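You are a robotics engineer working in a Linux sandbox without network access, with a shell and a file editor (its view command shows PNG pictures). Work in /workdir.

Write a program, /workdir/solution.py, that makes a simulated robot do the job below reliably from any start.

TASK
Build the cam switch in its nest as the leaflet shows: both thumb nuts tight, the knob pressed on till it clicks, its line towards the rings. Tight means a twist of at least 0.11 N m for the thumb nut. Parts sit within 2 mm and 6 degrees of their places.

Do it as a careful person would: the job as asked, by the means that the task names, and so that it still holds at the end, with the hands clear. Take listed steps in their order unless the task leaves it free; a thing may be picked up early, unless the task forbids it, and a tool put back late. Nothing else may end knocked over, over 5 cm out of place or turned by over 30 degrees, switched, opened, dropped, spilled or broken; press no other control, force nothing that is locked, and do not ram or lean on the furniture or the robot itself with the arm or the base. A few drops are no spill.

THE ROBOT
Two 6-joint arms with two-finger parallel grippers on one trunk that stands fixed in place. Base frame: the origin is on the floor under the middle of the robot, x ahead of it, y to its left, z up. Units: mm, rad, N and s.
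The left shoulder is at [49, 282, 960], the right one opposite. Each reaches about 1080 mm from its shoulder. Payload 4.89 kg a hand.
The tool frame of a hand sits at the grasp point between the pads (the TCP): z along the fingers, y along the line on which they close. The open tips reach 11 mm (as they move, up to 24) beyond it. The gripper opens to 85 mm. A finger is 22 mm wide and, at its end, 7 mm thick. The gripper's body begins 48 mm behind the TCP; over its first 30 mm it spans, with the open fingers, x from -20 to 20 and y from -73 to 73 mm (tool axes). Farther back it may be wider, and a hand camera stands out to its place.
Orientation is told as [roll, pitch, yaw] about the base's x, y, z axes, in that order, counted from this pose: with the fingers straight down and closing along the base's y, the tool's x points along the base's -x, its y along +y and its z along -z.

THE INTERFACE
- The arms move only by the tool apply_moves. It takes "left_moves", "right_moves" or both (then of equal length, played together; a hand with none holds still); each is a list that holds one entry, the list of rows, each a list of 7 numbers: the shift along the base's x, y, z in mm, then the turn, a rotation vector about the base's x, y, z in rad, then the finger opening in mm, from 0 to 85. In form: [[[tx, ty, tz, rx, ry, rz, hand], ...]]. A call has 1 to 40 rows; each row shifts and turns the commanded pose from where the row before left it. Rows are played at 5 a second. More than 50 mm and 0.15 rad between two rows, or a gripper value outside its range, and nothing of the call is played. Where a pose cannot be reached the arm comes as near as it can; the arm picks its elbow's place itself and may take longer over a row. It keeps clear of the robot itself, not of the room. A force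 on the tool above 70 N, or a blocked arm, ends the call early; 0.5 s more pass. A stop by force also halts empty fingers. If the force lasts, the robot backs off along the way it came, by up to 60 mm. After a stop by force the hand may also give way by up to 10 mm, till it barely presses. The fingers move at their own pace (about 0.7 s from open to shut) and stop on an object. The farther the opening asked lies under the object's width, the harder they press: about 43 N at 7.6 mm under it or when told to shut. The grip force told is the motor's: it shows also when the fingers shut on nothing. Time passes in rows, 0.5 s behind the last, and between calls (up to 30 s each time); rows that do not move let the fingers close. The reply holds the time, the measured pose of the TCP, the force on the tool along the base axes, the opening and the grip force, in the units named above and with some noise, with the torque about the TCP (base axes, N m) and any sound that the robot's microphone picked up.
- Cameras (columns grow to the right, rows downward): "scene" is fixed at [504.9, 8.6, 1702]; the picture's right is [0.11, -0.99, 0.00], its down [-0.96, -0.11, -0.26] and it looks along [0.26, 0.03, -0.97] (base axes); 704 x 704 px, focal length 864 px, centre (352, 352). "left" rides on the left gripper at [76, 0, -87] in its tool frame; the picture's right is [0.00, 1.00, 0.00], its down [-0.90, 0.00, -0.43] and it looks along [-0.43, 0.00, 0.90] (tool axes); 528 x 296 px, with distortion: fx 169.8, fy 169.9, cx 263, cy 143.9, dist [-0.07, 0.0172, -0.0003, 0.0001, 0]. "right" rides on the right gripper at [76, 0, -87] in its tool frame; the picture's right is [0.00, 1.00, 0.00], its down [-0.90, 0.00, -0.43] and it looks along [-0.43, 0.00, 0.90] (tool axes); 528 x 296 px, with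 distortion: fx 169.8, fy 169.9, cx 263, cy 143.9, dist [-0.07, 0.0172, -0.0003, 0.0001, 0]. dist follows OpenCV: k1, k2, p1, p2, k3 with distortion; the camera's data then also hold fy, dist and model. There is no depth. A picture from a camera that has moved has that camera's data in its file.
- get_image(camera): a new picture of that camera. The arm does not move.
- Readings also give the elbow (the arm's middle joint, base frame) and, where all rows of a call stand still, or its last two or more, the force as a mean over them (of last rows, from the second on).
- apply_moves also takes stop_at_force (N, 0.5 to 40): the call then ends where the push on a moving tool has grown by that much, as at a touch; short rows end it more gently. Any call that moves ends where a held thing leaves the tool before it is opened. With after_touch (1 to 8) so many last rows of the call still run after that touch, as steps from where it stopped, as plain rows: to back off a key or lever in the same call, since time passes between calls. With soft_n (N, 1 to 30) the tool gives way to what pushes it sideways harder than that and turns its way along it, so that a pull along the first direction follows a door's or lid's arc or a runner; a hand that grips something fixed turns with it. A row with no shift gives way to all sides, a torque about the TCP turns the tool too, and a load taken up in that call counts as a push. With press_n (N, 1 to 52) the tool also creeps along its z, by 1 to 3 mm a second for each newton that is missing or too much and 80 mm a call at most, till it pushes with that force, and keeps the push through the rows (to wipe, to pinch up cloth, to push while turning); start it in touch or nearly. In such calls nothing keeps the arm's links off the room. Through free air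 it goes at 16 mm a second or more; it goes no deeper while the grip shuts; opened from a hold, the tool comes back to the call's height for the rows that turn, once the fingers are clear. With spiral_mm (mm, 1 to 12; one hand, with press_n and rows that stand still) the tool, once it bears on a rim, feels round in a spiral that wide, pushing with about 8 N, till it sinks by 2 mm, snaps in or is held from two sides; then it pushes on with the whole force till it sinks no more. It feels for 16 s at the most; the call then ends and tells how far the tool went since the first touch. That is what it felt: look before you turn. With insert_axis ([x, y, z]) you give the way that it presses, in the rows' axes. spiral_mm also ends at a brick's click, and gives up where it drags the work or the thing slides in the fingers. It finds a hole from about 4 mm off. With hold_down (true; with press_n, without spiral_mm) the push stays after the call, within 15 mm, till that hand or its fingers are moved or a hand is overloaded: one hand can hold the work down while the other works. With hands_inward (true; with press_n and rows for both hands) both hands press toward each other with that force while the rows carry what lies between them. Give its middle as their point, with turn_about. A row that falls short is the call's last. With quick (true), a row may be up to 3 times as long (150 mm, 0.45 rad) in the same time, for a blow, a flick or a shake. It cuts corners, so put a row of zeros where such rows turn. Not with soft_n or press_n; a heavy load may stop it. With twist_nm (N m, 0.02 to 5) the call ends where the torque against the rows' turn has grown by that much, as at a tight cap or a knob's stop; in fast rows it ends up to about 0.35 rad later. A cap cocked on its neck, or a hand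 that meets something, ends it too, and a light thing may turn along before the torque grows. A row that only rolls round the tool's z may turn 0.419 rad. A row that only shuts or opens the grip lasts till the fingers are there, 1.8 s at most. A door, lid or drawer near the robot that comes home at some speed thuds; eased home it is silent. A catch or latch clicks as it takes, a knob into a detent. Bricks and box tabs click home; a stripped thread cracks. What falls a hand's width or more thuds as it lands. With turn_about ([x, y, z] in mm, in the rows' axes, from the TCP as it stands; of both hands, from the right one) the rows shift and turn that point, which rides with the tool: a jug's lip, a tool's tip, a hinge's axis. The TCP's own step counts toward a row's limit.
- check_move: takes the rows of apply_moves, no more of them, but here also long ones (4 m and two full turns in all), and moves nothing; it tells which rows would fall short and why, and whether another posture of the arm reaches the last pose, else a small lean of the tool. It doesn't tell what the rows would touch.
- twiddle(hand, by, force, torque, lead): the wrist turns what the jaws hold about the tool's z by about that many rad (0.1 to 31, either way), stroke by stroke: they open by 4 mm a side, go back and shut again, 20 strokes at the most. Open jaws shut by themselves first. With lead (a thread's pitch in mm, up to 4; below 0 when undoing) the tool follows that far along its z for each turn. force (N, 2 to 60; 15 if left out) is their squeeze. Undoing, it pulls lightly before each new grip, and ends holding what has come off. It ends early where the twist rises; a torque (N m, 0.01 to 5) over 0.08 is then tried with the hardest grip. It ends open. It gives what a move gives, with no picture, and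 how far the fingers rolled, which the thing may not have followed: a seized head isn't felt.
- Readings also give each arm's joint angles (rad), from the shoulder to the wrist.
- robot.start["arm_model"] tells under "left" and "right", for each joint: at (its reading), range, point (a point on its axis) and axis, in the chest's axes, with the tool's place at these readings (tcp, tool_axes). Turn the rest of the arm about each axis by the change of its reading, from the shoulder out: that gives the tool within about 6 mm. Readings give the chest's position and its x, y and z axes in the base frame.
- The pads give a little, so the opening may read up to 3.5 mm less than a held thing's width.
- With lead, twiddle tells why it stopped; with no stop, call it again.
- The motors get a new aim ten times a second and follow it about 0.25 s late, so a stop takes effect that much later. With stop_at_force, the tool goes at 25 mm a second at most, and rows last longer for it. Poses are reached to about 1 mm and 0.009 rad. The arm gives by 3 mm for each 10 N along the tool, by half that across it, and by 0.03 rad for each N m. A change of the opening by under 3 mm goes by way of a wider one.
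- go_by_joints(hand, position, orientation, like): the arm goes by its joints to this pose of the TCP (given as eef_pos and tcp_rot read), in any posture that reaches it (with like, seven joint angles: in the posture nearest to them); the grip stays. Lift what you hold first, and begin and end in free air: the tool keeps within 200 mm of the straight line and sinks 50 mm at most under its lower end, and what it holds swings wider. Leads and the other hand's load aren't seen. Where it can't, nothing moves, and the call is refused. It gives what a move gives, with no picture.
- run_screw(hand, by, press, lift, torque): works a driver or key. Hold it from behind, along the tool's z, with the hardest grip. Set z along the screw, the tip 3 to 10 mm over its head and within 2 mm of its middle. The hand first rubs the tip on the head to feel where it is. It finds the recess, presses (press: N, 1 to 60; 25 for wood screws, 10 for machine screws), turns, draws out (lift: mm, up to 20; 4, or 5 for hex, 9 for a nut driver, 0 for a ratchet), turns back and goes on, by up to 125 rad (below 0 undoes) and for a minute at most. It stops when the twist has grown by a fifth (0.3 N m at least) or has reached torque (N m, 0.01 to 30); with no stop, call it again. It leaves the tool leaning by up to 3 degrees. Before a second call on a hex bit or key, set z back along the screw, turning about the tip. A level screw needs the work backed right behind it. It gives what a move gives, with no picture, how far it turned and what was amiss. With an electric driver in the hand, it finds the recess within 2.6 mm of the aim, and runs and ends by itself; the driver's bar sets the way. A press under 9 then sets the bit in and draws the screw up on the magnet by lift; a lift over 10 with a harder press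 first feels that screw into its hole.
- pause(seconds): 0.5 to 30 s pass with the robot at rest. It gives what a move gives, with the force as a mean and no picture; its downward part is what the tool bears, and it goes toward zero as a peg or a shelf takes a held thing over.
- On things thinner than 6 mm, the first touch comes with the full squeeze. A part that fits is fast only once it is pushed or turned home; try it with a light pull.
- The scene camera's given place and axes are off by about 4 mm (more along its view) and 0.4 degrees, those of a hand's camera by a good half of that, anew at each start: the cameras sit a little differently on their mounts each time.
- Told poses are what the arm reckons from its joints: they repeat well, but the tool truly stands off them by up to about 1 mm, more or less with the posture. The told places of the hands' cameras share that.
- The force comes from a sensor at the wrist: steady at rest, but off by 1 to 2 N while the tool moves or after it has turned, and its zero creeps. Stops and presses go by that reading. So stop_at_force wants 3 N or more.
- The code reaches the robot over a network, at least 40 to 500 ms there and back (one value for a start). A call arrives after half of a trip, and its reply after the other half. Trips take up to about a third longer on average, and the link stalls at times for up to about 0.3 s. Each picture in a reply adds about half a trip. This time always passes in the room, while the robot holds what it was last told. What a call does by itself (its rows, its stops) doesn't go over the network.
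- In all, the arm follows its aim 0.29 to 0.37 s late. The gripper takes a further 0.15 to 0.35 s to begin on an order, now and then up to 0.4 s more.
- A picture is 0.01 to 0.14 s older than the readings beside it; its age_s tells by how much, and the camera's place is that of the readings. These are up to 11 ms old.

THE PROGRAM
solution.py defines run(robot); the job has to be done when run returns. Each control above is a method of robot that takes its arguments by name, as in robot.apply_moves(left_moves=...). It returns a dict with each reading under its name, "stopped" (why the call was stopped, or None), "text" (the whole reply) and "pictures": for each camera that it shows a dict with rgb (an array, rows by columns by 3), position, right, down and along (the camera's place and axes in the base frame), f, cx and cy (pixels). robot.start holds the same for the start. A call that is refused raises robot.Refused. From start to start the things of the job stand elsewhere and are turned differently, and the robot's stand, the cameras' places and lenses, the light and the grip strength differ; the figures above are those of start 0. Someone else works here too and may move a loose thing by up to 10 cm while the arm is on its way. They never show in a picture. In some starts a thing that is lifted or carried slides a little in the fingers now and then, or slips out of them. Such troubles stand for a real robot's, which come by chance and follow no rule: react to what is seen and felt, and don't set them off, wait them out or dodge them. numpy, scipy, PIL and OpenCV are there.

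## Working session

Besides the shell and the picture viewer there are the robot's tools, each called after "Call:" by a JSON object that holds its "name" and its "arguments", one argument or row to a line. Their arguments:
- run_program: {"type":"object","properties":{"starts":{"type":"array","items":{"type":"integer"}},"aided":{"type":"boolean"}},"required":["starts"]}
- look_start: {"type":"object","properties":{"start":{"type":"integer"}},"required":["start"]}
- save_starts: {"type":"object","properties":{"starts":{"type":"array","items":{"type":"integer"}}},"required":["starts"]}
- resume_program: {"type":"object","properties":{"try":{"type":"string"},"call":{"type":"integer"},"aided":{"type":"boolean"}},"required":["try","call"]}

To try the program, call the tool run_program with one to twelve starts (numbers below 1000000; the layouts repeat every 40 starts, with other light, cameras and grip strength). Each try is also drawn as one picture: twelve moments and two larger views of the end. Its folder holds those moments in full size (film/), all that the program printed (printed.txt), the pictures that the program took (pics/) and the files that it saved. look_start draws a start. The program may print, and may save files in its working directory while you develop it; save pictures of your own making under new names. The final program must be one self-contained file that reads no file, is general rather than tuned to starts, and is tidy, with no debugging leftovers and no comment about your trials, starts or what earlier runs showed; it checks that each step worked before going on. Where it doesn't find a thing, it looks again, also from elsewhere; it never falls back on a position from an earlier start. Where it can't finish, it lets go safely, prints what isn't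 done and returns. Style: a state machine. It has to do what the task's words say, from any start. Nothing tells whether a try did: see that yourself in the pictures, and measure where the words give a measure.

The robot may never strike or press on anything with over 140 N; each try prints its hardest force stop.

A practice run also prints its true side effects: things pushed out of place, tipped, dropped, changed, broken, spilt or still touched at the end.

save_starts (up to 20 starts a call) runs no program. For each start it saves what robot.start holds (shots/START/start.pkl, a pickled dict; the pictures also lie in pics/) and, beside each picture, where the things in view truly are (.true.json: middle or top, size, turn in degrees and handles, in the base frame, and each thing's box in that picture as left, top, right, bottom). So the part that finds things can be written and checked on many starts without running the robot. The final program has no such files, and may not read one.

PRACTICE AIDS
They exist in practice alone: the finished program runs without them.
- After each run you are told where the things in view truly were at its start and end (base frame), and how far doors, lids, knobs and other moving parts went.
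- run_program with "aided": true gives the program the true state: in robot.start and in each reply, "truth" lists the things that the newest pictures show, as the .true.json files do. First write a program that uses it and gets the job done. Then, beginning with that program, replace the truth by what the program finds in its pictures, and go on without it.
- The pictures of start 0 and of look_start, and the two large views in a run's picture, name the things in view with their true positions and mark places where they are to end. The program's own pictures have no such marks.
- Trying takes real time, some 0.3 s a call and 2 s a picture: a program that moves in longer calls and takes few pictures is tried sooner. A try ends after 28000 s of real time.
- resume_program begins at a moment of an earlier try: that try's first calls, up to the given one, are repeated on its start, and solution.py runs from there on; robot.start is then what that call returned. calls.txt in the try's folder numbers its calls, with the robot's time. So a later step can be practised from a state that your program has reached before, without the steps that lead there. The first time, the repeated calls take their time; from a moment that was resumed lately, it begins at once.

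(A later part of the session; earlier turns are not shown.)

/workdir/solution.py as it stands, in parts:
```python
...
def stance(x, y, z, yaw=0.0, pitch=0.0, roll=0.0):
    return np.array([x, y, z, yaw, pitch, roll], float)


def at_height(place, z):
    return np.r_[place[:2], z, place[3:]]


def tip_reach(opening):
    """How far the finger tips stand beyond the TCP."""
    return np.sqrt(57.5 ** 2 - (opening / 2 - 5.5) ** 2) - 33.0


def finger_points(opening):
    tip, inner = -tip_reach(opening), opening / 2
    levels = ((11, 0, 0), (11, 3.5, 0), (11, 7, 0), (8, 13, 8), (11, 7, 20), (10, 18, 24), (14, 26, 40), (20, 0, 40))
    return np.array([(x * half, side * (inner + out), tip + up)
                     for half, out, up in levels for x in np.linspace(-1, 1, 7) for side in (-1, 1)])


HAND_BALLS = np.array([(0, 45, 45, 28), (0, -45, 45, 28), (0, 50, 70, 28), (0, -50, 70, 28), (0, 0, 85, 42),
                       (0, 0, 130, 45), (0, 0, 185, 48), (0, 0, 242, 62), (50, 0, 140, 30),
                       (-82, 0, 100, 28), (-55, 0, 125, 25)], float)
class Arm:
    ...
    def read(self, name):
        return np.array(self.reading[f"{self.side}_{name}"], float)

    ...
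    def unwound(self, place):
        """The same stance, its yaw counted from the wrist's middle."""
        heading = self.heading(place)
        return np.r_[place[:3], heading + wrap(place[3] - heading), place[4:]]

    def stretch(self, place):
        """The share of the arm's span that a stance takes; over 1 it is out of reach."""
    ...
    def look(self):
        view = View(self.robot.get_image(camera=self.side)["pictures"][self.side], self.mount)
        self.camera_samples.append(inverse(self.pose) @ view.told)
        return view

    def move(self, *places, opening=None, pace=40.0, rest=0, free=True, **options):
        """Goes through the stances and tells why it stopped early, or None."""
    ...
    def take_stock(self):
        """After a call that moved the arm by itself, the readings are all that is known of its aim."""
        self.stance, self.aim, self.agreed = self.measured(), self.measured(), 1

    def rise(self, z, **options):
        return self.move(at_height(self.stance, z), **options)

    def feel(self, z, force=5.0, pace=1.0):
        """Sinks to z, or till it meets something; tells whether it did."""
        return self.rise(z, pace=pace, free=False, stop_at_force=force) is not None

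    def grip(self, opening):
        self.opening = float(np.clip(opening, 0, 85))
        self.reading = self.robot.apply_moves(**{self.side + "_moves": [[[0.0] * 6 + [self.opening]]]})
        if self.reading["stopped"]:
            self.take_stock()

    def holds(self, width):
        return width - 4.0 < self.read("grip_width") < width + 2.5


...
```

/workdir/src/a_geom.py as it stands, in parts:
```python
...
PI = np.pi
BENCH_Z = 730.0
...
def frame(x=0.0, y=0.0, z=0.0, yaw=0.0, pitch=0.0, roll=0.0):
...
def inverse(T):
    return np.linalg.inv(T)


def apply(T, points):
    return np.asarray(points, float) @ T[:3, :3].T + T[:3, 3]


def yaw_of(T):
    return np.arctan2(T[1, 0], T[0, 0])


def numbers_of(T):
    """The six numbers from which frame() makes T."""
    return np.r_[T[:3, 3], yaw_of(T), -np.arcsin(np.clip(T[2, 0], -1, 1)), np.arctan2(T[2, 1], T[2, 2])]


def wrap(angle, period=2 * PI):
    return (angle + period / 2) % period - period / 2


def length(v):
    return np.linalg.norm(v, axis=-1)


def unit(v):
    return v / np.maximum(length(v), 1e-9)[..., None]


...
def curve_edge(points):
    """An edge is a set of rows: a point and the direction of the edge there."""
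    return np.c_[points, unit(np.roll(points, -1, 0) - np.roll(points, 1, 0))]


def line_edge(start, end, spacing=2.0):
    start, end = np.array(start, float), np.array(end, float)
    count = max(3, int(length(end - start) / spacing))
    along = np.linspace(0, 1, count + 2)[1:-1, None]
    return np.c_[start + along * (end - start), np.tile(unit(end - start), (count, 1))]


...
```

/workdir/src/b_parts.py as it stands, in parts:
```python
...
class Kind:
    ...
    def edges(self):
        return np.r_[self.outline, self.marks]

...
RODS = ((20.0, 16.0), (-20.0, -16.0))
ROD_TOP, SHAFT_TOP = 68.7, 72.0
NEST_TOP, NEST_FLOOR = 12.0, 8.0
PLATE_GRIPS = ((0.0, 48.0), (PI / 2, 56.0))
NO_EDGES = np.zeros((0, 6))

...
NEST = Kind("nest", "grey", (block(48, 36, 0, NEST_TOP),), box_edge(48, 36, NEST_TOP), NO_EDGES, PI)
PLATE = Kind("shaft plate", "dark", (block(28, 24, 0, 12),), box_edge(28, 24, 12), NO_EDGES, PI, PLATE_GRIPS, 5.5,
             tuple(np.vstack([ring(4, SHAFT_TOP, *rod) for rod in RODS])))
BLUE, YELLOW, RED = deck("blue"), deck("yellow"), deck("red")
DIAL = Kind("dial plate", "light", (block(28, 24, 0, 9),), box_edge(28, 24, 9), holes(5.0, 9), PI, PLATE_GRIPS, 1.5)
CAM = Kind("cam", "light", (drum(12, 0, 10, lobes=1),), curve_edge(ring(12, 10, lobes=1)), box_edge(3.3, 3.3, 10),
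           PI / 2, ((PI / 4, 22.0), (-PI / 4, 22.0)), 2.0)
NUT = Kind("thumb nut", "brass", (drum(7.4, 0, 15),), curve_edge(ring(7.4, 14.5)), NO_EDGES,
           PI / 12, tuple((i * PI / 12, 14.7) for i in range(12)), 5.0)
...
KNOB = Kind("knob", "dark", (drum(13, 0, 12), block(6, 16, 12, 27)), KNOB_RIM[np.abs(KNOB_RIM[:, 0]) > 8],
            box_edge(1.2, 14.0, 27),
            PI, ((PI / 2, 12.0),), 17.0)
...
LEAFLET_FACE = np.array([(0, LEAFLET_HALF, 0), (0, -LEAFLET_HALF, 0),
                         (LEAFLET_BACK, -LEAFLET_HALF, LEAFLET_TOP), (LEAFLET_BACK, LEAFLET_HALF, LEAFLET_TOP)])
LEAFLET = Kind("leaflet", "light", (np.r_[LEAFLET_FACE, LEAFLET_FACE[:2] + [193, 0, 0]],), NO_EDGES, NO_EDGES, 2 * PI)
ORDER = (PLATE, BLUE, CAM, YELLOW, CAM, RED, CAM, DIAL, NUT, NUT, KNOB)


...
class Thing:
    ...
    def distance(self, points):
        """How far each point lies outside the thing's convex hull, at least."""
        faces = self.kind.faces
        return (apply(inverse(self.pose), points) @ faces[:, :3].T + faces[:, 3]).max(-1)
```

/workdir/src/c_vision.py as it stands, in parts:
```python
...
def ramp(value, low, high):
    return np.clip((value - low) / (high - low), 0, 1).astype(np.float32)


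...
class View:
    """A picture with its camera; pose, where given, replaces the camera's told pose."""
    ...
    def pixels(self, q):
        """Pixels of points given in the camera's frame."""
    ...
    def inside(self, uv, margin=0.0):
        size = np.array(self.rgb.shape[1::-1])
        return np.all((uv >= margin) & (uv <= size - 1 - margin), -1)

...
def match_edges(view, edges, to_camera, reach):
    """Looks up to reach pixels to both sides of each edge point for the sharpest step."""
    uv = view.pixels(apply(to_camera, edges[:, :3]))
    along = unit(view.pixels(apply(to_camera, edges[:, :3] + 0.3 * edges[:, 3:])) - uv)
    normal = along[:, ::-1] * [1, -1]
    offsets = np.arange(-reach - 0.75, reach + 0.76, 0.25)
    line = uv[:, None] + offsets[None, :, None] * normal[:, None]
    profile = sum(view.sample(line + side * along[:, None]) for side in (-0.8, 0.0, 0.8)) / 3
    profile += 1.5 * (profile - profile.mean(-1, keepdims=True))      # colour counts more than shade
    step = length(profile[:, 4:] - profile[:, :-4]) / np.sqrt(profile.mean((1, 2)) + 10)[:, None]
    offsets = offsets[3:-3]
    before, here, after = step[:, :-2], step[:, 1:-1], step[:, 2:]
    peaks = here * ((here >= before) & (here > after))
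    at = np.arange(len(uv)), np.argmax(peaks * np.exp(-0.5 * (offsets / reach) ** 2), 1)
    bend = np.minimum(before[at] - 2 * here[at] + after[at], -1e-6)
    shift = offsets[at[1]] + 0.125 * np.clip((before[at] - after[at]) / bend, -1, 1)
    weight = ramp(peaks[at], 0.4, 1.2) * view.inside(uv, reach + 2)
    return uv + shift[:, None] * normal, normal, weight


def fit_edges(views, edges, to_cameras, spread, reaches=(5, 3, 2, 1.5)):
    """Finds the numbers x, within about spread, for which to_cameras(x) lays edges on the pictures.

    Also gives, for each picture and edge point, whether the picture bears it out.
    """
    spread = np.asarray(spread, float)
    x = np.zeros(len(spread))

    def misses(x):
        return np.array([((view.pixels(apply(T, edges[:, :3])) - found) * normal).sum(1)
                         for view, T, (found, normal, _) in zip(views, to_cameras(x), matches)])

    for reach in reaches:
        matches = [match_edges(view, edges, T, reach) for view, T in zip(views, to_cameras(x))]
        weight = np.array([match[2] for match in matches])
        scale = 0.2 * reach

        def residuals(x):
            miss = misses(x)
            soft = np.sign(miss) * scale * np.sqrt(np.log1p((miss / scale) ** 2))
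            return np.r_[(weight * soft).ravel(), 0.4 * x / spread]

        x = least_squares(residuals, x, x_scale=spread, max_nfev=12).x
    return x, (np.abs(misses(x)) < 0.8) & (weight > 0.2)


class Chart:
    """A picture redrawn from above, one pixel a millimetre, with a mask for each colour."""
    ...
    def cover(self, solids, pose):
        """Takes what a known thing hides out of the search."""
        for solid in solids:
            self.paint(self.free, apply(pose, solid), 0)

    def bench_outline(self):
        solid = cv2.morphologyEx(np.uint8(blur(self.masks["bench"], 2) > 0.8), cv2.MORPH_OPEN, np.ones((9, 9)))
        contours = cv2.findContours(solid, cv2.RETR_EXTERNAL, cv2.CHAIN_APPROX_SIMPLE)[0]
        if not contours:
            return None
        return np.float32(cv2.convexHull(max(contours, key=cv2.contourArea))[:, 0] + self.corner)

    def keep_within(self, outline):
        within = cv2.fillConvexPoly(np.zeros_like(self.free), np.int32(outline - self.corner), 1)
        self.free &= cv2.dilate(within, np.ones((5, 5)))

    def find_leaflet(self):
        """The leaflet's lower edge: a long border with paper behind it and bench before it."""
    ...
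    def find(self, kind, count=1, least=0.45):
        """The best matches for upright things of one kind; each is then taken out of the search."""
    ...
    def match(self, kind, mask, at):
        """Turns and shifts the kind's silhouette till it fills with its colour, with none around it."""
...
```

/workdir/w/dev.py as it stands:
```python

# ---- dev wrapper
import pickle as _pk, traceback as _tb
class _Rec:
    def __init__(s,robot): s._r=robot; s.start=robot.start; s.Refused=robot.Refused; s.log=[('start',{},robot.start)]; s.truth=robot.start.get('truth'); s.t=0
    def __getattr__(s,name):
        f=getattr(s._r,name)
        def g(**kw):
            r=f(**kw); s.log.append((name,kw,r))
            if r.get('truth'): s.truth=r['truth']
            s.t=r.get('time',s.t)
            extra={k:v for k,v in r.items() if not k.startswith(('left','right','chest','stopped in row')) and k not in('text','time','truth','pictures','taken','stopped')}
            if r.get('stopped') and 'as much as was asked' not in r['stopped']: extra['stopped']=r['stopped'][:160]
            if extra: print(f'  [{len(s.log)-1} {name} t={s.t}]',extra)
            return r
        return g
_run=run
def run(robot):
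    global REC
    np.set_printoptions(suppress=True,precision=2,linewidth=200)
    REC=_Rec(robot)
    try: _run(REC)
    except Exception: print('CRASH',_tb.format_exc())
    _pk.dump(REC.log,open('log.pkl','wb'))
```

```bash
cd /workdir && python3 - <<'EOF'
s=open('src/a_geom.py').read()
s=s.replace('''    """An edge is a set of rows: a point and the direction of the edge there."""
    return np.c_[points, unit(np.roll(points, -1, 0) - np.roll(points, 1, 0))]''','''    """An edge is a set of rows: a point, the edge's direction there, and how far a side face drops from it."""
    return np.c_[points, unit(np.roll(points, -1, 0) - np.roll(points, 1, 0)), np.zeros(len(points))]''')
s=s.replace("np.tile(unit(end - start), (count, 1))]","np.tile(unit(end - start), (count, 1)), np.zeros(count)]")
s+='''def with_sides(top):
    """A level edge, the side face under it and that face's lower edge on the foot."""
    z = top[:, 2]
    return np.r_[np.c_[top[:, :6], z], np.c_[top[:, :2], 0 * z, top[:, 3:6], -z]]


'''
open('src/a_geom.py','w').write(s)
s=open('src/b_parts.py').read()
s=s.replace("np.r_[self.outline, self.marks]","np.r_[with_sides(self.outline), self.marks]").replace("np.zeros((0, 6))","np.zeros((0, 7))")
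s=s.replace('''ORDER = (PLATE, BLUE, CAM, YELLOW, CAM, RED, CAM, DIAL, NUT, NUT, KNOB)
''','''

@dataclass(frozen=True)
class Step:
    """A step of the leaflet: where the part's foot ends in the nest's frame, and where it first engages."""
    kind: Kind
    seat: tuple
    entry: float


ON_RODS, ON_SHAFT = NEST_FLOOR + ROD_TOP, NEST_FLOOR + SHAFT_TOP
STEPS = (Step(PLATE, (0, 0, NEST_FLOOR), NEST_TOP),
         Step(BLUE, (0, 0, 20), ON_RODS), Step(CAM, (0, 0, 22.5), ON_SHAFT),
         Step(YELLOW, (0, 0, 33), ON_RODS), Step(CAM, (0, 0, 35.5), ON_SHAFT),
         Step(RED, (0, 0, 46), ON_RODS), Step(CAM, (0, 0, 48.5), ON_SHAFT),
         Step(DIAL, (0, 0, 59), ON_RODS),
         Step(NUT, (*RODS[0], 68), ON_RODS), Step(NUT, (*RODS[1], 68), ON_RODS),
         Step(KNOB, (0, 0, 68.5), ON_SHAFT))
''')
open('src/b_parts.py','w').write(s)
s=open('src/c_vision.py').read()
s=s.replace("0.3 * edges[:, 3:])) - uv)\n    normal = along[:, ::-1] * [1, -1]\n","""0.3 * edges[:, 3:6])) - uv)
    normal = along[:, ::-1] * [-1, 1]
    drop = edges[:, 6]
    side = ((view.pixels(apply(to_camera, edges[:, :3] - np.outer(drop, [0, 0, 1]))) - uv) * normal).sum(1)
    shows = view.inside(uv, reach + 2) & np.where(drop < 0, side < -3, (side < 1) | (side > 3))
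""")
s=s.replace("line + side * along[:, None]) for side in","line + aside * along[:, None]) for aside in")
s=s.replace("""    weight = ramp(peaks[at], 0.4, 1.2) * view.inside(uv, reach + 2)
    return uv + shift[:, None] * normal, normal, weight""","""    return uv + shift[:, None] * normal, normal, ramp(peaks[at], 0.4, 1.2) * shows, shows""")
s=s.replace("(found, normal, _) in","(found, normal, *_) in")
s=s.replace("        weight = np.array([match[2] for match in matches])","        weight, shows = (np.array([match[i] for match in matches]) for i in (2, 3))")
s=s.replace("    Also gives, for each picture and edge point, whether the picture bears it out.","    Also gives the share of the edges in sight that the pictures bear out.")
s=s.replace("return x, (np.abs(misses(x)) < 0.8) & (weight > 0.2)","return x, np.sum((np.abs(misses(x)) < 0.8) & (weight > 0.2)) / max(shows.sum(), 0.25 * shows.size)")
open('src/c_vision.py','w').write(s)
EOF
cat > src/e_job.py <<'EOF'
# ----------------------------------------------------------------- the job

@dataclass
class Grasp:
    arm: Arm
    place: np.ndarray
    width: float
    opening: float
    exact: bool              # upright and in the middle, as fitting needs it
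    cost: float


class State(Enum):
    SURVEY = auto()
    CALIBRATE = auto()
    CHOOSE = auto()
    MEASURE = auto()
    GRASP = auto()
    FERRY = auto()
    INSPECT = auto()
    INSERT = auto()
    TIGHTEN = auto()
    PRESS = auto()
    VERIFY = auto()
    FINISH = auto()
    END = auto()


class Job:
    def __init__(self, robot):
        self.robot = robot
        self.arms = [Arm(robot, side) for side in ("left", "right")]
        self.builder = self.nest = self.leaflet = self.outline = None
        self.bench = BENCH_Z
        self.loose = []
        self.done = 0
        self.part = self.grasp = self.held = None

    def run(self):
        state = State.SURVEY
        while state is not State.END:
            state = getattr(self, "do_" + state.name.lower())()

    # ---- what is known

    @property
    def step(self):
        return STEPS[self.done]

    def seat(self, step):
        return self.nest.pose @ frame(*step.seat)

    def obstacles(self, but=None):
        built = [Thing(step.kind, self.seat(step)) for step in STEPS[:self.done]]
        return [thing for thing in [self.nest, self.leaflet, *built, *self.loose] if thing and thing is not but]

    def clearance(self, place, opening, but=None):
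        hand = frame(*place)
        fingers = finger_points(opening)
        points = apply(hand, np.r_[fingers, HAND_BALLS[:, :3]])
        radii = np.r_[np.zeros(len(fingers)), HAND_BALLS[:, 3]]
        return min((thing.distance(points) - radii).min() - (5.0 if thing.kind is LEAFLET else 0.0)
                   for thing in self.obstacles(but))

    @property
    def travel_z(self):
        below = 26.0 if self.held is None else max(26.0, -apply(self.held, self.part.kind.points)[:, 2].min())
        return self.bench + ON_SHAFT + 12.0 + below + (15.0 if self.done == len(STEPS) else 0.0)

    # ---- moving about

    def park(self, arm):
        if length((arm.stance - arm.rest)[:3]) > 5:
            self.go(arm, arm.rest)

    def go(self, arm, place, **options):
        """Takes a hand over the things on the bench to a stance above them."""
        start = at_height(arm.stance, max(arm.stance[2], self.travel_z))
        route = [start, place]
        for back in (40, 80, 120):
            way = np.vstack([np.linspace(a, b, 12)[1:-1] for a, b in zip(route, route[1:])])
            if self.nest is None or all(arm.stretch(p) < 0.999 and self.clearance(p, arm.opening) > 0 for p in way):
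                break
            route = [start, start - stance(back, 0, 0), place - stance(back, 0, 0), place]
        return arm.move(*route, rest=1, **options)

    def travel(self, arm, place, **options):
        for other in self.arms:
            if other is not arm:
                self.park(other)
        return self.go(arm, place, **options)

    def viewpoint(self, arm, xy, yaw=None):
        """The cost of the best stance from which the arm's camera sees xy from above, and that stance."""
        heading = arm.heading(xy)
        options = []
        for turn, pitch, back in product(np.arange(-2.4, 2.5, 0.4), (0, -0.15, -0.3, -0.45), (10, 40, 80, 120)):
            camera = apply(frame(0, 0, 0, heading + turn, pitch), arm.camera[:3, 3])
            over = apply(frame(*xy, 0, heading + turn), [-back, 0, 0]) - camera
            place = stance(*over[:2], self.travel_z, heading + turn, pitch)
            options.append((back / 30 - 3 * pitch + 0.4 * abs(place[3] - (heading if yaw is None else yaw)), place))
        for cost, place in sorted(options, key=lambda option: option[0]):
            if arm.stretch(place) < 0.99 and self.clearance(place, 85) > 4:
                return cost, place
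        return np.inf, None

    def plan_grasp(self, thing, arms):
        kind, best = thing.kind, None
        shifts = (0, -12, 12) if kind.radius > 30 else (0, -5, 5)
        for arm, (turn, width), flip, lean, shift in product(arms, kind.grips, (0, PI), np.arange(0, 0.55, 0.075), shifts):
            middle = arm.unwound(stance(*thing.xy, 0, yaw_of(thing.pose) + turn + flip))
            off_heading = middle[3] - arm.heading(middle)
            exact = arm is self.builder and lean == 0 and shift == 0
            cost = 10 * (not exact) + 12 * lean + 2 * (shift != 0) + 0.4 * abs(off_heading) + 2 * (arm is not self.builder)
            if best and cost > best.cost:
                continue
            pitch = -lean * np.sign(np.cos(off_heading))
            tips = apply(frame(*middle), [shift, 0, self.bench + kind.grip_z + 9 * np.sin(lean)])
            place = stance(*apply(frame(*tips, middle[3], pitch), [0, 0, tip_reach(width)]), middle[3], pitch)
            above = at_height(place, self.travel_z + 15)
            if max(arm.stretch(place), arm.stretch(above)) > 0.992:
                continue
            for gap in (8.0, 5.0, 3.0, 2.0):
                room = min(self.clearance(p, width + 2 * gap, thing) for p in (place, place + stance(0, 0, 30)))
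                total = cost + 8 / max(min(room, gap), 0.01)
                if room > 0.3 and (best is None or total < best.cost):
                    best = Grasp(arm, place, width, width + 2 * gap, exact, total)
        return best

    # ---- seeing

    def chart(self, view, middle, half, lowest_row=np.inf):
        chart = Chart(view, middle, half, self.bench, lowest_row)
        chart.keep_within(self.outline)
        for thing in self.obstacles():
            if thing not in self.loose:
                chart.cover(thing.kind.solids, thing.pose)
        return chart

    @staticmethod
    def refine(view, thing, reaches=(4, 2.5, 1.5)):
        def pose(x):
            return thing.pose @ frame(x[0], x[1], 0, x[2])

        x, support = fit_edges([view], thing.kind.edges, lambda x: [inverse(view.pose) @ pose(x)], (5, 5, 0.2), reaches)
        return Thing(thing.kind, pose(x), support)

    # ---- states

    def do_survey(self):
        for arm in self.arms:
            self.park(arm)
        view = View(self.robot.get_image(camera="scene")["pictures"]["scene"])
        chart = Chart(view, (750, 50), 520, self.bench)
        self.outline = chart.bench_outline()
        chart.keep_within(self.outline)
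        leaflet = Thing(LEAFLET, chart.find_leaflet())
        chart.cover([LEAFLET_FACE * [1, 1.03, 1]], leaflet.pose)
        nest = self.refine(view, chart.find(NEST)[0]) if self.nest is None else None
        if nest:
            self.scene_nest = nest
        else:
            for step in STEPS[:self.done]:
                chart.cover(step.kind.solids, self.scene_nest.pose @ frame(*step.seat))
            chart.cover(NEST.solids, self.scene_nest.pose)
        wanted = [step.kind for step in STEPS[self.done:]]
        self.loose = [thing for kind in (BLUE, YELLOW, RED, DIAL, PLATE, KNOB, CAM, NUT)
                      for thing in chart.find(kind, wanted.count(kind))]
        self.leaflet = leaflet
        if self.builder is None:
            self.nest = nest
            return State.CALIBRATE
        self.correct_survey()
        return State.CHOOSE

    def correct_survey(self):
        correction = self.nest.pose @ inverse(self.scene_nest.pose)
        for thing in [self.leaflet, *self.loose]:
            thing.pose = correction @ thing.pose
            thing.pose[2, 3] = self.bench
        self.outline = np.float32(apply(correction, np.c_[self.outline, np.zeros(len(self.outline))])[:, :2])

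    def do_calibrate(self):
        arm = self.builder = min(self.arms, key=lambda arm: max(
            length(self.seat(step)[:2, 3] - arm.base[:2]) for step in STEPS))
        heading = arm.heading(self.nest.xy)
        views, hands, sightings = [], [], []
        for turn, back in ((-2.6, 15), (-2.6, 90), (-1.5, 25), (0, 100), (0, 25), (1.5, 25), (2.6, 90), (2.6, 15)):
            options = [stance(*apply(frame(*self.nest.xy, 0, heading + turn), [76 - back - more, 0, self.travel_z]),
                              heading + turn, pitch) for more in (0, 25, 50) for pitch in (0, -0.2)]
            place = next((p for p in options if arm.stretch(p) < 0.995 and self.clearance(p, 85) > 4), None)
            if place is not None:
                self.travel(arm, place, opening=85)
                views.append(arm.look())
                hands.append(arm.pose)
                sightings += Chart(views[-1], self.nest.xy, 110, self.bench).find(NEST)
        self.nest = self.refine(views[-1], sightings[-1])
        self.travel(arm, stance(*self.nest.xy, self.travel_z, heading), opening=10)
        floor = self.bench + NEST_FLOOR + tip_reach(10)
        arm.rise(floor + 12)
        arm.feel(floor - 12)
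        self.bench += arm.pose[2, 3] - floor + 0.3
        arm.rise(self.travel_z)
        start = frame(*self.nest.xy, self.bench, yaw_of(self.nest.pose))
        x, support = fit_edges(
            views, NEST.edges,
            lambda x: [inverse(hand @ arm.camera @ frame(*x[:6])) @ start @ frame(x[6], x[7], 0, x[8]) for hand in hands],
            (3, 3, 3, 0.005, 0.005, 0.005, 10, 10, 0.1), (7, 4, 2.5, 1.5))
        arm.camera = arm.camera @ frame(*x[:6])
        self.nest = Thing(NEST, start @ frame(x[6], x[7], 0, x[8]))
        print("calibrated", arm.side, len(views), x * [1, 1, 1, 1e3, 1e3, 1e3, 1, 1, 1], support, numbers_of(self.nest.pose))  # DEV
        self.correct_survey()
        return State.CHOOSE

    def do_choose(self):
        if self.done == len(STEPS):
            return State.FINISH
        plans = [(self.plan_grasp(thing, self.arms), thing) for thing in self.loose if thing.kind is self.step.kind]
        self.grasp, self.part = min((plan for plan in plans if plan[0]), key=lambda plan: plan[0].cost)
        return State.MEASURE

    def do_measure(self):
        arm = self.grasp.arm
        self.travel(arm, self.viewpoint(arm, self.part.xy, self.grasp.place[3])[1], opening=85)
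        view = arm.look()
        found = self.chart(view, self.part.xy, 150, 165).find(self.part.kind, 3, 0.6)
        seen = min(found, key=lambda thing: length(thing.xy - self.part.xy), default=None)
        if seen is None or length(seen.xy - self.part.xy) > 15:
            return State.SURVEY
        fine = self.refine(view, seen)
        dev_seen("measure", fine, seen.score, fine.xy - self.part.xy)  # DEV
        self.part.pose = fine.pose
        self.grasp = self.plan_grasp(self.part, [arm])
        return State.GRASP

    def do_grasp(self):
        grasp, part = self.grasp, self.part
        arm = grasp.arm
        self.travel(arm, at_height(grasp.place, self.travel_z), opening=max(grasp.opening, 50))
        arm.rise(grasp.place[2] + 35, rest=1)
        again = self.refine(arm.look(), part)
        dev_seen("again", again, again.xy - part.xy, grasp.place[3:5], grasp.opening - grasp.width, grasp.exact)  # DEV
        if again.score < 0.5 or length(again.xy - part.xy) > 4:
            return State.SURVEY
        arm.grip(grasp.opening)
        arm.feel(grasp.place[2], 8, 5)
        before = arm.pose
        arm.grip(0)
        print("   gripped", arm.read("grip_width"), arm.read("ft_force"), arm.pose[:3, 3] - before[:3, 3], arm.pose[:3, 3] - grasp.place[:3])  # DEV
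        if not arm.holds(grasp.width):
            arm.grip(grasp.opening)
            return State.SURVEY
        held = numbers_of(inverse(arm.pose) @ part.pose)
        planned = numbers_of(inverse(frame(*grasp.place)) @ part.pose)
        self.held = frame(held[0], 0, held[2], *planned[3:])
        self.loose.remove(part)
        arm.rise(self.travel_z, pace=25)
        return State.INSPECT if grasp.exact else State.FERRY

    def do_ferry(self):
        arm, part = self.grasp.arm, self.part
        spots = np.array(list(product(np.arange(480, 900, 10.0), np.arange(-300, 400, 10.0), [self.bench + 2])))
        room = np.min([thing.distance(spots) - (50 if thing.kind is LEAFLET else 0) for thing in self.obstacles()], 0)
        rim = np.array([cv2.pointPolygonTest(self.outline, spot[:2], True) for spot in spots])
        room = np.minimum(room, rim) - part.kind.radius
        cost = length(spots[:, :2] - arm.stance[:2]) + 15 * np.maximum(35 - room, 0)
        for spot in spots[np.argsort(cost)]:
            turn = arm.heading(spot) - arm.heading(arm.stance)
            place = stance(*spot[:2], self.travel_z, arm.stance[3] + turn, self.grasp.place[4])
            upright = stance(*spot[:2], self.travel_z + 15, self.builder.heading(spot))
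            if arm.stretch(place) < 0.99 and self.builder.stretch(upright) < 0.96:
                break
        self.travel(arm, place)
        z = place[2] + self.bench - apply(frame(*place) @ self.held, part.kind.points)[:, 2].min()
        arm.feel(z + 4, 10, 5)
        arm.feel(z - 3)
        part.pose = arm.pose @ self.held
        part.pose = frame(*part.xy, self.bench, yaw_of(part.pose))
        arm.grip(self.grasp.width + 14)
        self.held = None
        self.loose.append(part)
        arm.rise(self.travel_z)
        return State.CHOOSE

    def fitting_place(self, z):
        """The builder's stance that holds the part over its seat, its foot z over the bench."""
        arm, kind = self.builder, self.step.kind
        seat = self.nest.pose @ frame(*self.step.seat[:2], z)
        places = [arm.unwound(numbers_of(seat @ frame(yaw=turn) @ inverse(self.held)))
                  for turn in np.arange(0, 2 * PI - 0.01, kind.period)]
        rods = yaw_of(self.nest.pose) + np.arctan2(*RODS[0][::-1])
        return min(places, key=lambda p: abs(p[3] - arm.heading(p)) + 4 * abs(wrap(p[3] - rods, PI)))

    def do_inspect(self):
        arm = self.builder
        self.travel(arm, at_height(self.fitting_place(0), self.travel_z))
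        if not arm.holds(self.grasp.width):
            self.held = None
            return State.SURVEY
        view = arm.look()
        for spread in ((3, 0.3, 0.01, 0.02, 0.0001), (3, 0.3, 3, 0.02, 0.1)):
            x, support = fit_edges([view], self.part.kind.edges, lambda x: [
                inverse(arm.camera) @ frame(*(self.held[:3, 3] + x[:3]), *x[3:]) @ frame(0, 0, 0, *numbers_of(self.held)[3:])], spread)
            print("   in hand", x * [1, 1, 1, 57.3, 57.3], round(support, 2))  # DEV
        dev_held(arm, self.part.kind, self.held)  # DEV
        return State.INSERT

    def do_insert(self):
        arm, step = self.builder, self.step
        arm.move(self.fitting_place(step.entry + 6), pace=15, rest=1)
        lift = arm.stance[2] - step.entry - 6
        tips = -self.held[2, 3] - tip_reach(self.grasp.width)
        goal = step.seat[2] + 10.5 - tips + 1.5 if step.kind is CAM else step.seat[2] - 2
        if step.kind is NUT:
            arm.feel(lift + goal, 4)
        elif not arm.feel(lift + step.entry - 3, 14):
            dev_arm("entered", arm, lift)  # DEV
            arm.feel(lift + goal, 10, 2.5)
        dev_arm("down", arm, lift)  # DEV
        if step.kind is NUT:
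            return State.TIGHTEN
        if step.kind is KNOB:
            return State.PRESS
        arm.grip(self.grasp.width + 10)
        self.held = None
        arm.rise(self.travel_z, pace=25)
        return State.VERIFY

    def do_tighten(self):
        arm = self.builder
        for _ in range(6):
            arm.reading = self.robot.twiddle(hand=arm.side, by=25, lead=0.8, torque=0.16)
            print(arm.reading["text"].split("chest axes")[1])  # DEV
            dev_arm("twiddled", arm, self.bench - self.held[2, 3])  # DEV
            if arm.pose[2, 3] - self.bench + self.held[2, 3] < 69:
                break
        arm.take_stock()
        self.held = None
        arm.rise(self.travel_z, pace=25)
        return State.VERIFY

    def do_press(self):
        arm = self.builder
        arm.move(rest=8, press_n=35)
        dev_arm("pressed", arm, self.bench - self.held[2, 3])  # DEV
        arm.grip(self.grasp.width + 10)
        self.held = None
        arm.rise(self.travel_z + 20, pace=25)
        return State.VERIFY

    def do_verify(self):
        dev_seen("seated", Thing(self.step.kind, self.seat(self.step)))  # DEV
        self.done += 1
        arm = self.builder
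        self.travel(arm, stance(*apply(frame(*self.nest.xy, 0, arm.stance[3]), [-10, 0, self.travel_z]), arm.stance[3]), opening=85)
        arm.look()
        return State.CHOOSE

    def do_finish(self):
        for arm in self.arms:
            self.park(arm)
        return State.END


def run(robot):
    Job(robot).run()
EOF
cat >> w/dev.py <<'EOF'
_names={'shaft plate':'shaft plate','blue contact deck':'blue deck','red contact deck':'red deck','yellow contact deck':'yellow deck','dial plate':'dial plate','switch cam':'cam','thumb nut':'thumb nut','bar knob':'knob'}
def _true(kind,pose):
    c=apply(pose,[0,0,36 if kind is PLATE else 8 if kind is NUT else kind.height/2])
    T=[t for t in (REC.truth or []) if _names.get(t['name'])==kind.name]
    if not T: return None,c
    return min(T,key=lambda t:length(np.array(t['centre'])-c)),c
def dev_seen(tag,thing,*a):
    t,c=_true(thing.kind,thing.pose)
    print('  ',tag,thing.kind.name,thing.xy,f'{thing.score:.2f}',*[np.round(x,2) for x in a],'| true-est',None if t is None else (np.round(t['centre']-c,1).tolist(),round(float(np.degrees(wrap(np.radians(t['yaw'])-yaw_of(thing.pose),thing.kind.period))),1),t['tilt']))
def dev_held(arm,kind,held):
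    t,c=_true(kind,arm.pose@held)
    if t: print('   held',numbers_of(held)[:3],'true-est in hand',arm.pose[:3,:3].T@(t['centre']-c),'tilt',t['tilt'],'w',arm.read('grip_width'))
def dev_arm(tag,arm,lift):
    print('  ',tag,f'foot {arm.pose[2,3]-lift:.1f}',arm.pose[:2,3],arm.read('tcp_rot').tolist(),'F',arm.read('ft_force'),'T',arm.read('torque'),'w',arm.read('grip_width'),'stop' if arm.reading['stopped'] else '')
def _trace(name,f):
    def g(self):
        print(f'{name[3:].upper()} step {self.done} call {len(REC.log)-1} t={REC.t}')
        return f(self)
    return g
if 'Job' in globals():
    for _n in [n for n in dir(Job) if n.startswith('do_')]: setattr(Job,_n,_trace(_n,getattr(Job,_n)))
EOF
cat > mk.sh <<'EOF'
#!/bin/bash
cd /workdir; cat src/*.py $1 w/dev.py > solution.py; python3 -m py_compile solution.py; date
EOF
chmod +x mk.sh; ./mk.sh
```

```text
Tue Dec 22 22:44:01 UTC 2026
```

Call:
{"name": "run_program", "arguments": {
  "starts": [0],
  "aided": true
}}

```text
start 0: the program ran to its end; ended at 57 s after 28 calls; force stops 0; side effects: none; picture: runs/008_start0/film.png
truly, at the start (base frame, mm): shaft plate middle [708.0, 182.0, 766.0], turned 102.0 degrees; blue contact deck middle [829.0, 336.0, 736.0], turned 62.0 degrees; switch cam middle [895.0, -184.0, 735.0], turned 140.0 degrees; yellow contact deck middle [765.0, -81.0, 736.0], turned 21.0 degrees; switch cam middle [629.0, -108.0, 735.0], turned -11.0 degrees; red contact deck middle [871.0, 165.0, 736.0], turned -134.0 degrees; switch cam middle [814.0, -155.0, 735.0], turned -111.0 degrees; dial plate middle [716.0, -221.0, 734.0], turned 98.0 degrees; thumb nut middle [795.0, 120.0, 738.0], turned 110.0 degrees; thumb nut middle [981.0, -138.0, 738.0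], turned 84.0 degrees; bar knob middle [649.0, 35.0, 743.0], turned 121.0 degrees
truly, at the end (base frame, mm): shaft plate middle [708.0, 182.0, 766.0], turned 102.0 degrees; blue contact deck middle [829.0, 336.0, 736.0], turned 62.0 degrees; switch cam middle [895.0, -184.0, 735.0], turned 140.0 degrees; yellow contact deck middle [765.0, -81.0, 736.0], turned 21.0 degrees; switch cam middle [629.0, -108.0, 735.0], turned -11.0 degrees; red contact deck middle [871.0, 165.0, 736.0], turned -134.0 degrees; switch cam middle [814.0, -155.0, 735.0], turned -111.0 degrees; dial plate middle [716.0, -221.0, 734.0], turned 98.0 degrees; thumb nut middle [795.0, 120.0, 738.0], turned 110.0 degrees; thumb nut middle [981.0, -138.0, 738.0], turned 84.0 degrees; bar knob middle [649.0, 35.0, 743.0], turned 121.0 degrees; leaflet middle [1069.0, 150.0, 863.0], turned -84.0 degrees
SURVEY step 0 call 0 t=0
CALIBRATE step 0 call 3 t=5.7
calibrated left 8 [-0.68  1.46  1.62  3.85 -1.64  0.65  1.89  0.8  -0.  ] 1.0 [814.78  39.83 730.3    1.57  -0.     0.  ]
CHOOSE step 0 call 23 t=48.5
MEASURE step 0 call 23 t=48.5
   measure shaft plate [707.35 182.23] 0.88 0.89 [-1.98  0.09] | true-est ([0.6, -0.2, -0.3], 0.0, 0)
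GRASP step 0 call 25 t=52.1
CRASH Traceback (most recent call last):
  File "solution.py", line 940, in run
    try: _run(REC)
         ~~~~^^^^^
  File "solution.py", line 918, in run
    Job(robot).run()
    ~~~~~~~~~~~~~~^^
  File "solution.py", line 594, in run
    state = getattr(self, "do_" + state.name.lower())()
  File "solution.py", line 960, in g
    return f(self)
  File "solution.py", line 794, in do_grasp
    dev_seen("again", again, again.xy - part.xy, grasp.place[3:5], grasp.opening - grasp.width, grasp.exact)  # DEV
    ~~~~~~~~^^^^^^^^^^^^^^^^^^^^^^^^^^^^^^^^^^^^^^^^^^^^^^^^^^^^^^^^^^^^^^^^^^^^^^^^^^^^^^^^^^^^^^^^^^^^^^^^
  File "solution.py", line 951, in dev_seen
    print('  ',tag,thing.kind.name,thing.xy,f'{thing.score:.2f}',*[np.round(x,2) for x in a],'| true-est',None if t is None else (np.round(t['centre']-c,1).tolist(),round(float(np.degrees(wrap(np.radians(t['yaw'])-yaw_of(thing.pose),thing.kind.period))),1),t['tilt']))
                                                                   ~~~~~~~~^^^^^
    return _wrapfunc(a, 'round', decimals=decimals, out=out)
    return _wrapit(obj, method, *args, **kwds)
    result = getattr(arr, method)(*args, **kwds)
numpy._core._exceptions._UFuncOutputCastingError: Cannot cast ufunc 'multiply' output from dtype('float64') to dtype('bool') with casting rule 'same_kind'
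```

```bash
cd /workdir && python3 - <<'EOF'
s=open('w/dev.py').read()
s=s.replace("np.round(x,2) for x in a","np.round(np.array(x,float),2) for x in a")
s=s.replace("_run=run\n","""_run=run
import builtins as _bi
_out=[]
def print(*a): _out.append(' '.join(str(x) for x in a))
""")
s=s.replace("    _pk.dump(REC.log,open('log.pkl','wb'))","    _pk.dump(REC.log,open('log.pkl','wb')); open('dev.txt','w').write('\\n'.join(_out)+'\\n'); _bi.print(_out[-1][-500:])")
open('w/dev.py','w').write(s)
EOF
./mk.sh
```

```text
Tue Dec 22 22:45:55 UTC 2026
```

Call:
{"name": "run_program", "arguments": {
  "starts": [0],
  "aided": true
}}

```text
start 0: the program ran to its end; ended at 948 s after 293 calls; force stops 0; side effects: none; picture: runs/009_start0/film.png
truly, at the start (base frame, mm): shaft plate middle [708.0, 182.0, 766.0], turned 102.0 degrees; blue contact deck middle [829.0, 336.0, 736.0], turned 62.0 degrees; switch cam middle [895.0, -184.0, 735.0], turned 140.0 degrees; yellow contact deck middle [765.0, -81.0, 736.0], turned 21.0 degrees; switch cam middle [629.0, -108.0, 735.0], turned -11.0 degrees; red contact deck middle [871.0, 165.0, 736.0], turned -134.0 degrees; switch cam middle [814.0, -155.0, 735.0], turned -111.0 degrees; dial plate middle [716.0, -221.0, 734.0], turned 98.0 degrees; thumb nut middle [795.0, 120.0, 738.0], turned 110.0 degrees; thumb nut middle [981.0, -138.0, 738.0], turned 84.0 degrees; bar knob middle [649.0, 35.0, 743.0], turned 121.0 degrees
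truly, at the end (base frame, mm): shaft plate middle [815.0, 40.0, 774.0], turned 90.0 degrees; blue contact deck middle [815.0, 40.0, 756.0], turned 90.0 degrees; yellow contact deck middle [815.0, 40.0, 769.0], turned 90.0 degrees; red contact deck middle [815.0, 40.0, 782.0], turned -90.0 degrees; dial plate middle [815.0, 40.0, 793.0], turned 90.0 degrees; thumb nut middle [799.0, 60.0, 806.0], turned 100.0 degrees; thumb nut middle [831.0, 20.0, 806.0], turned 35.0 degrees; bar knob middle [815.0, 40.0, 812.0], turned 90.0 degrees
FINISH step 11 call 292 t=942.7
```

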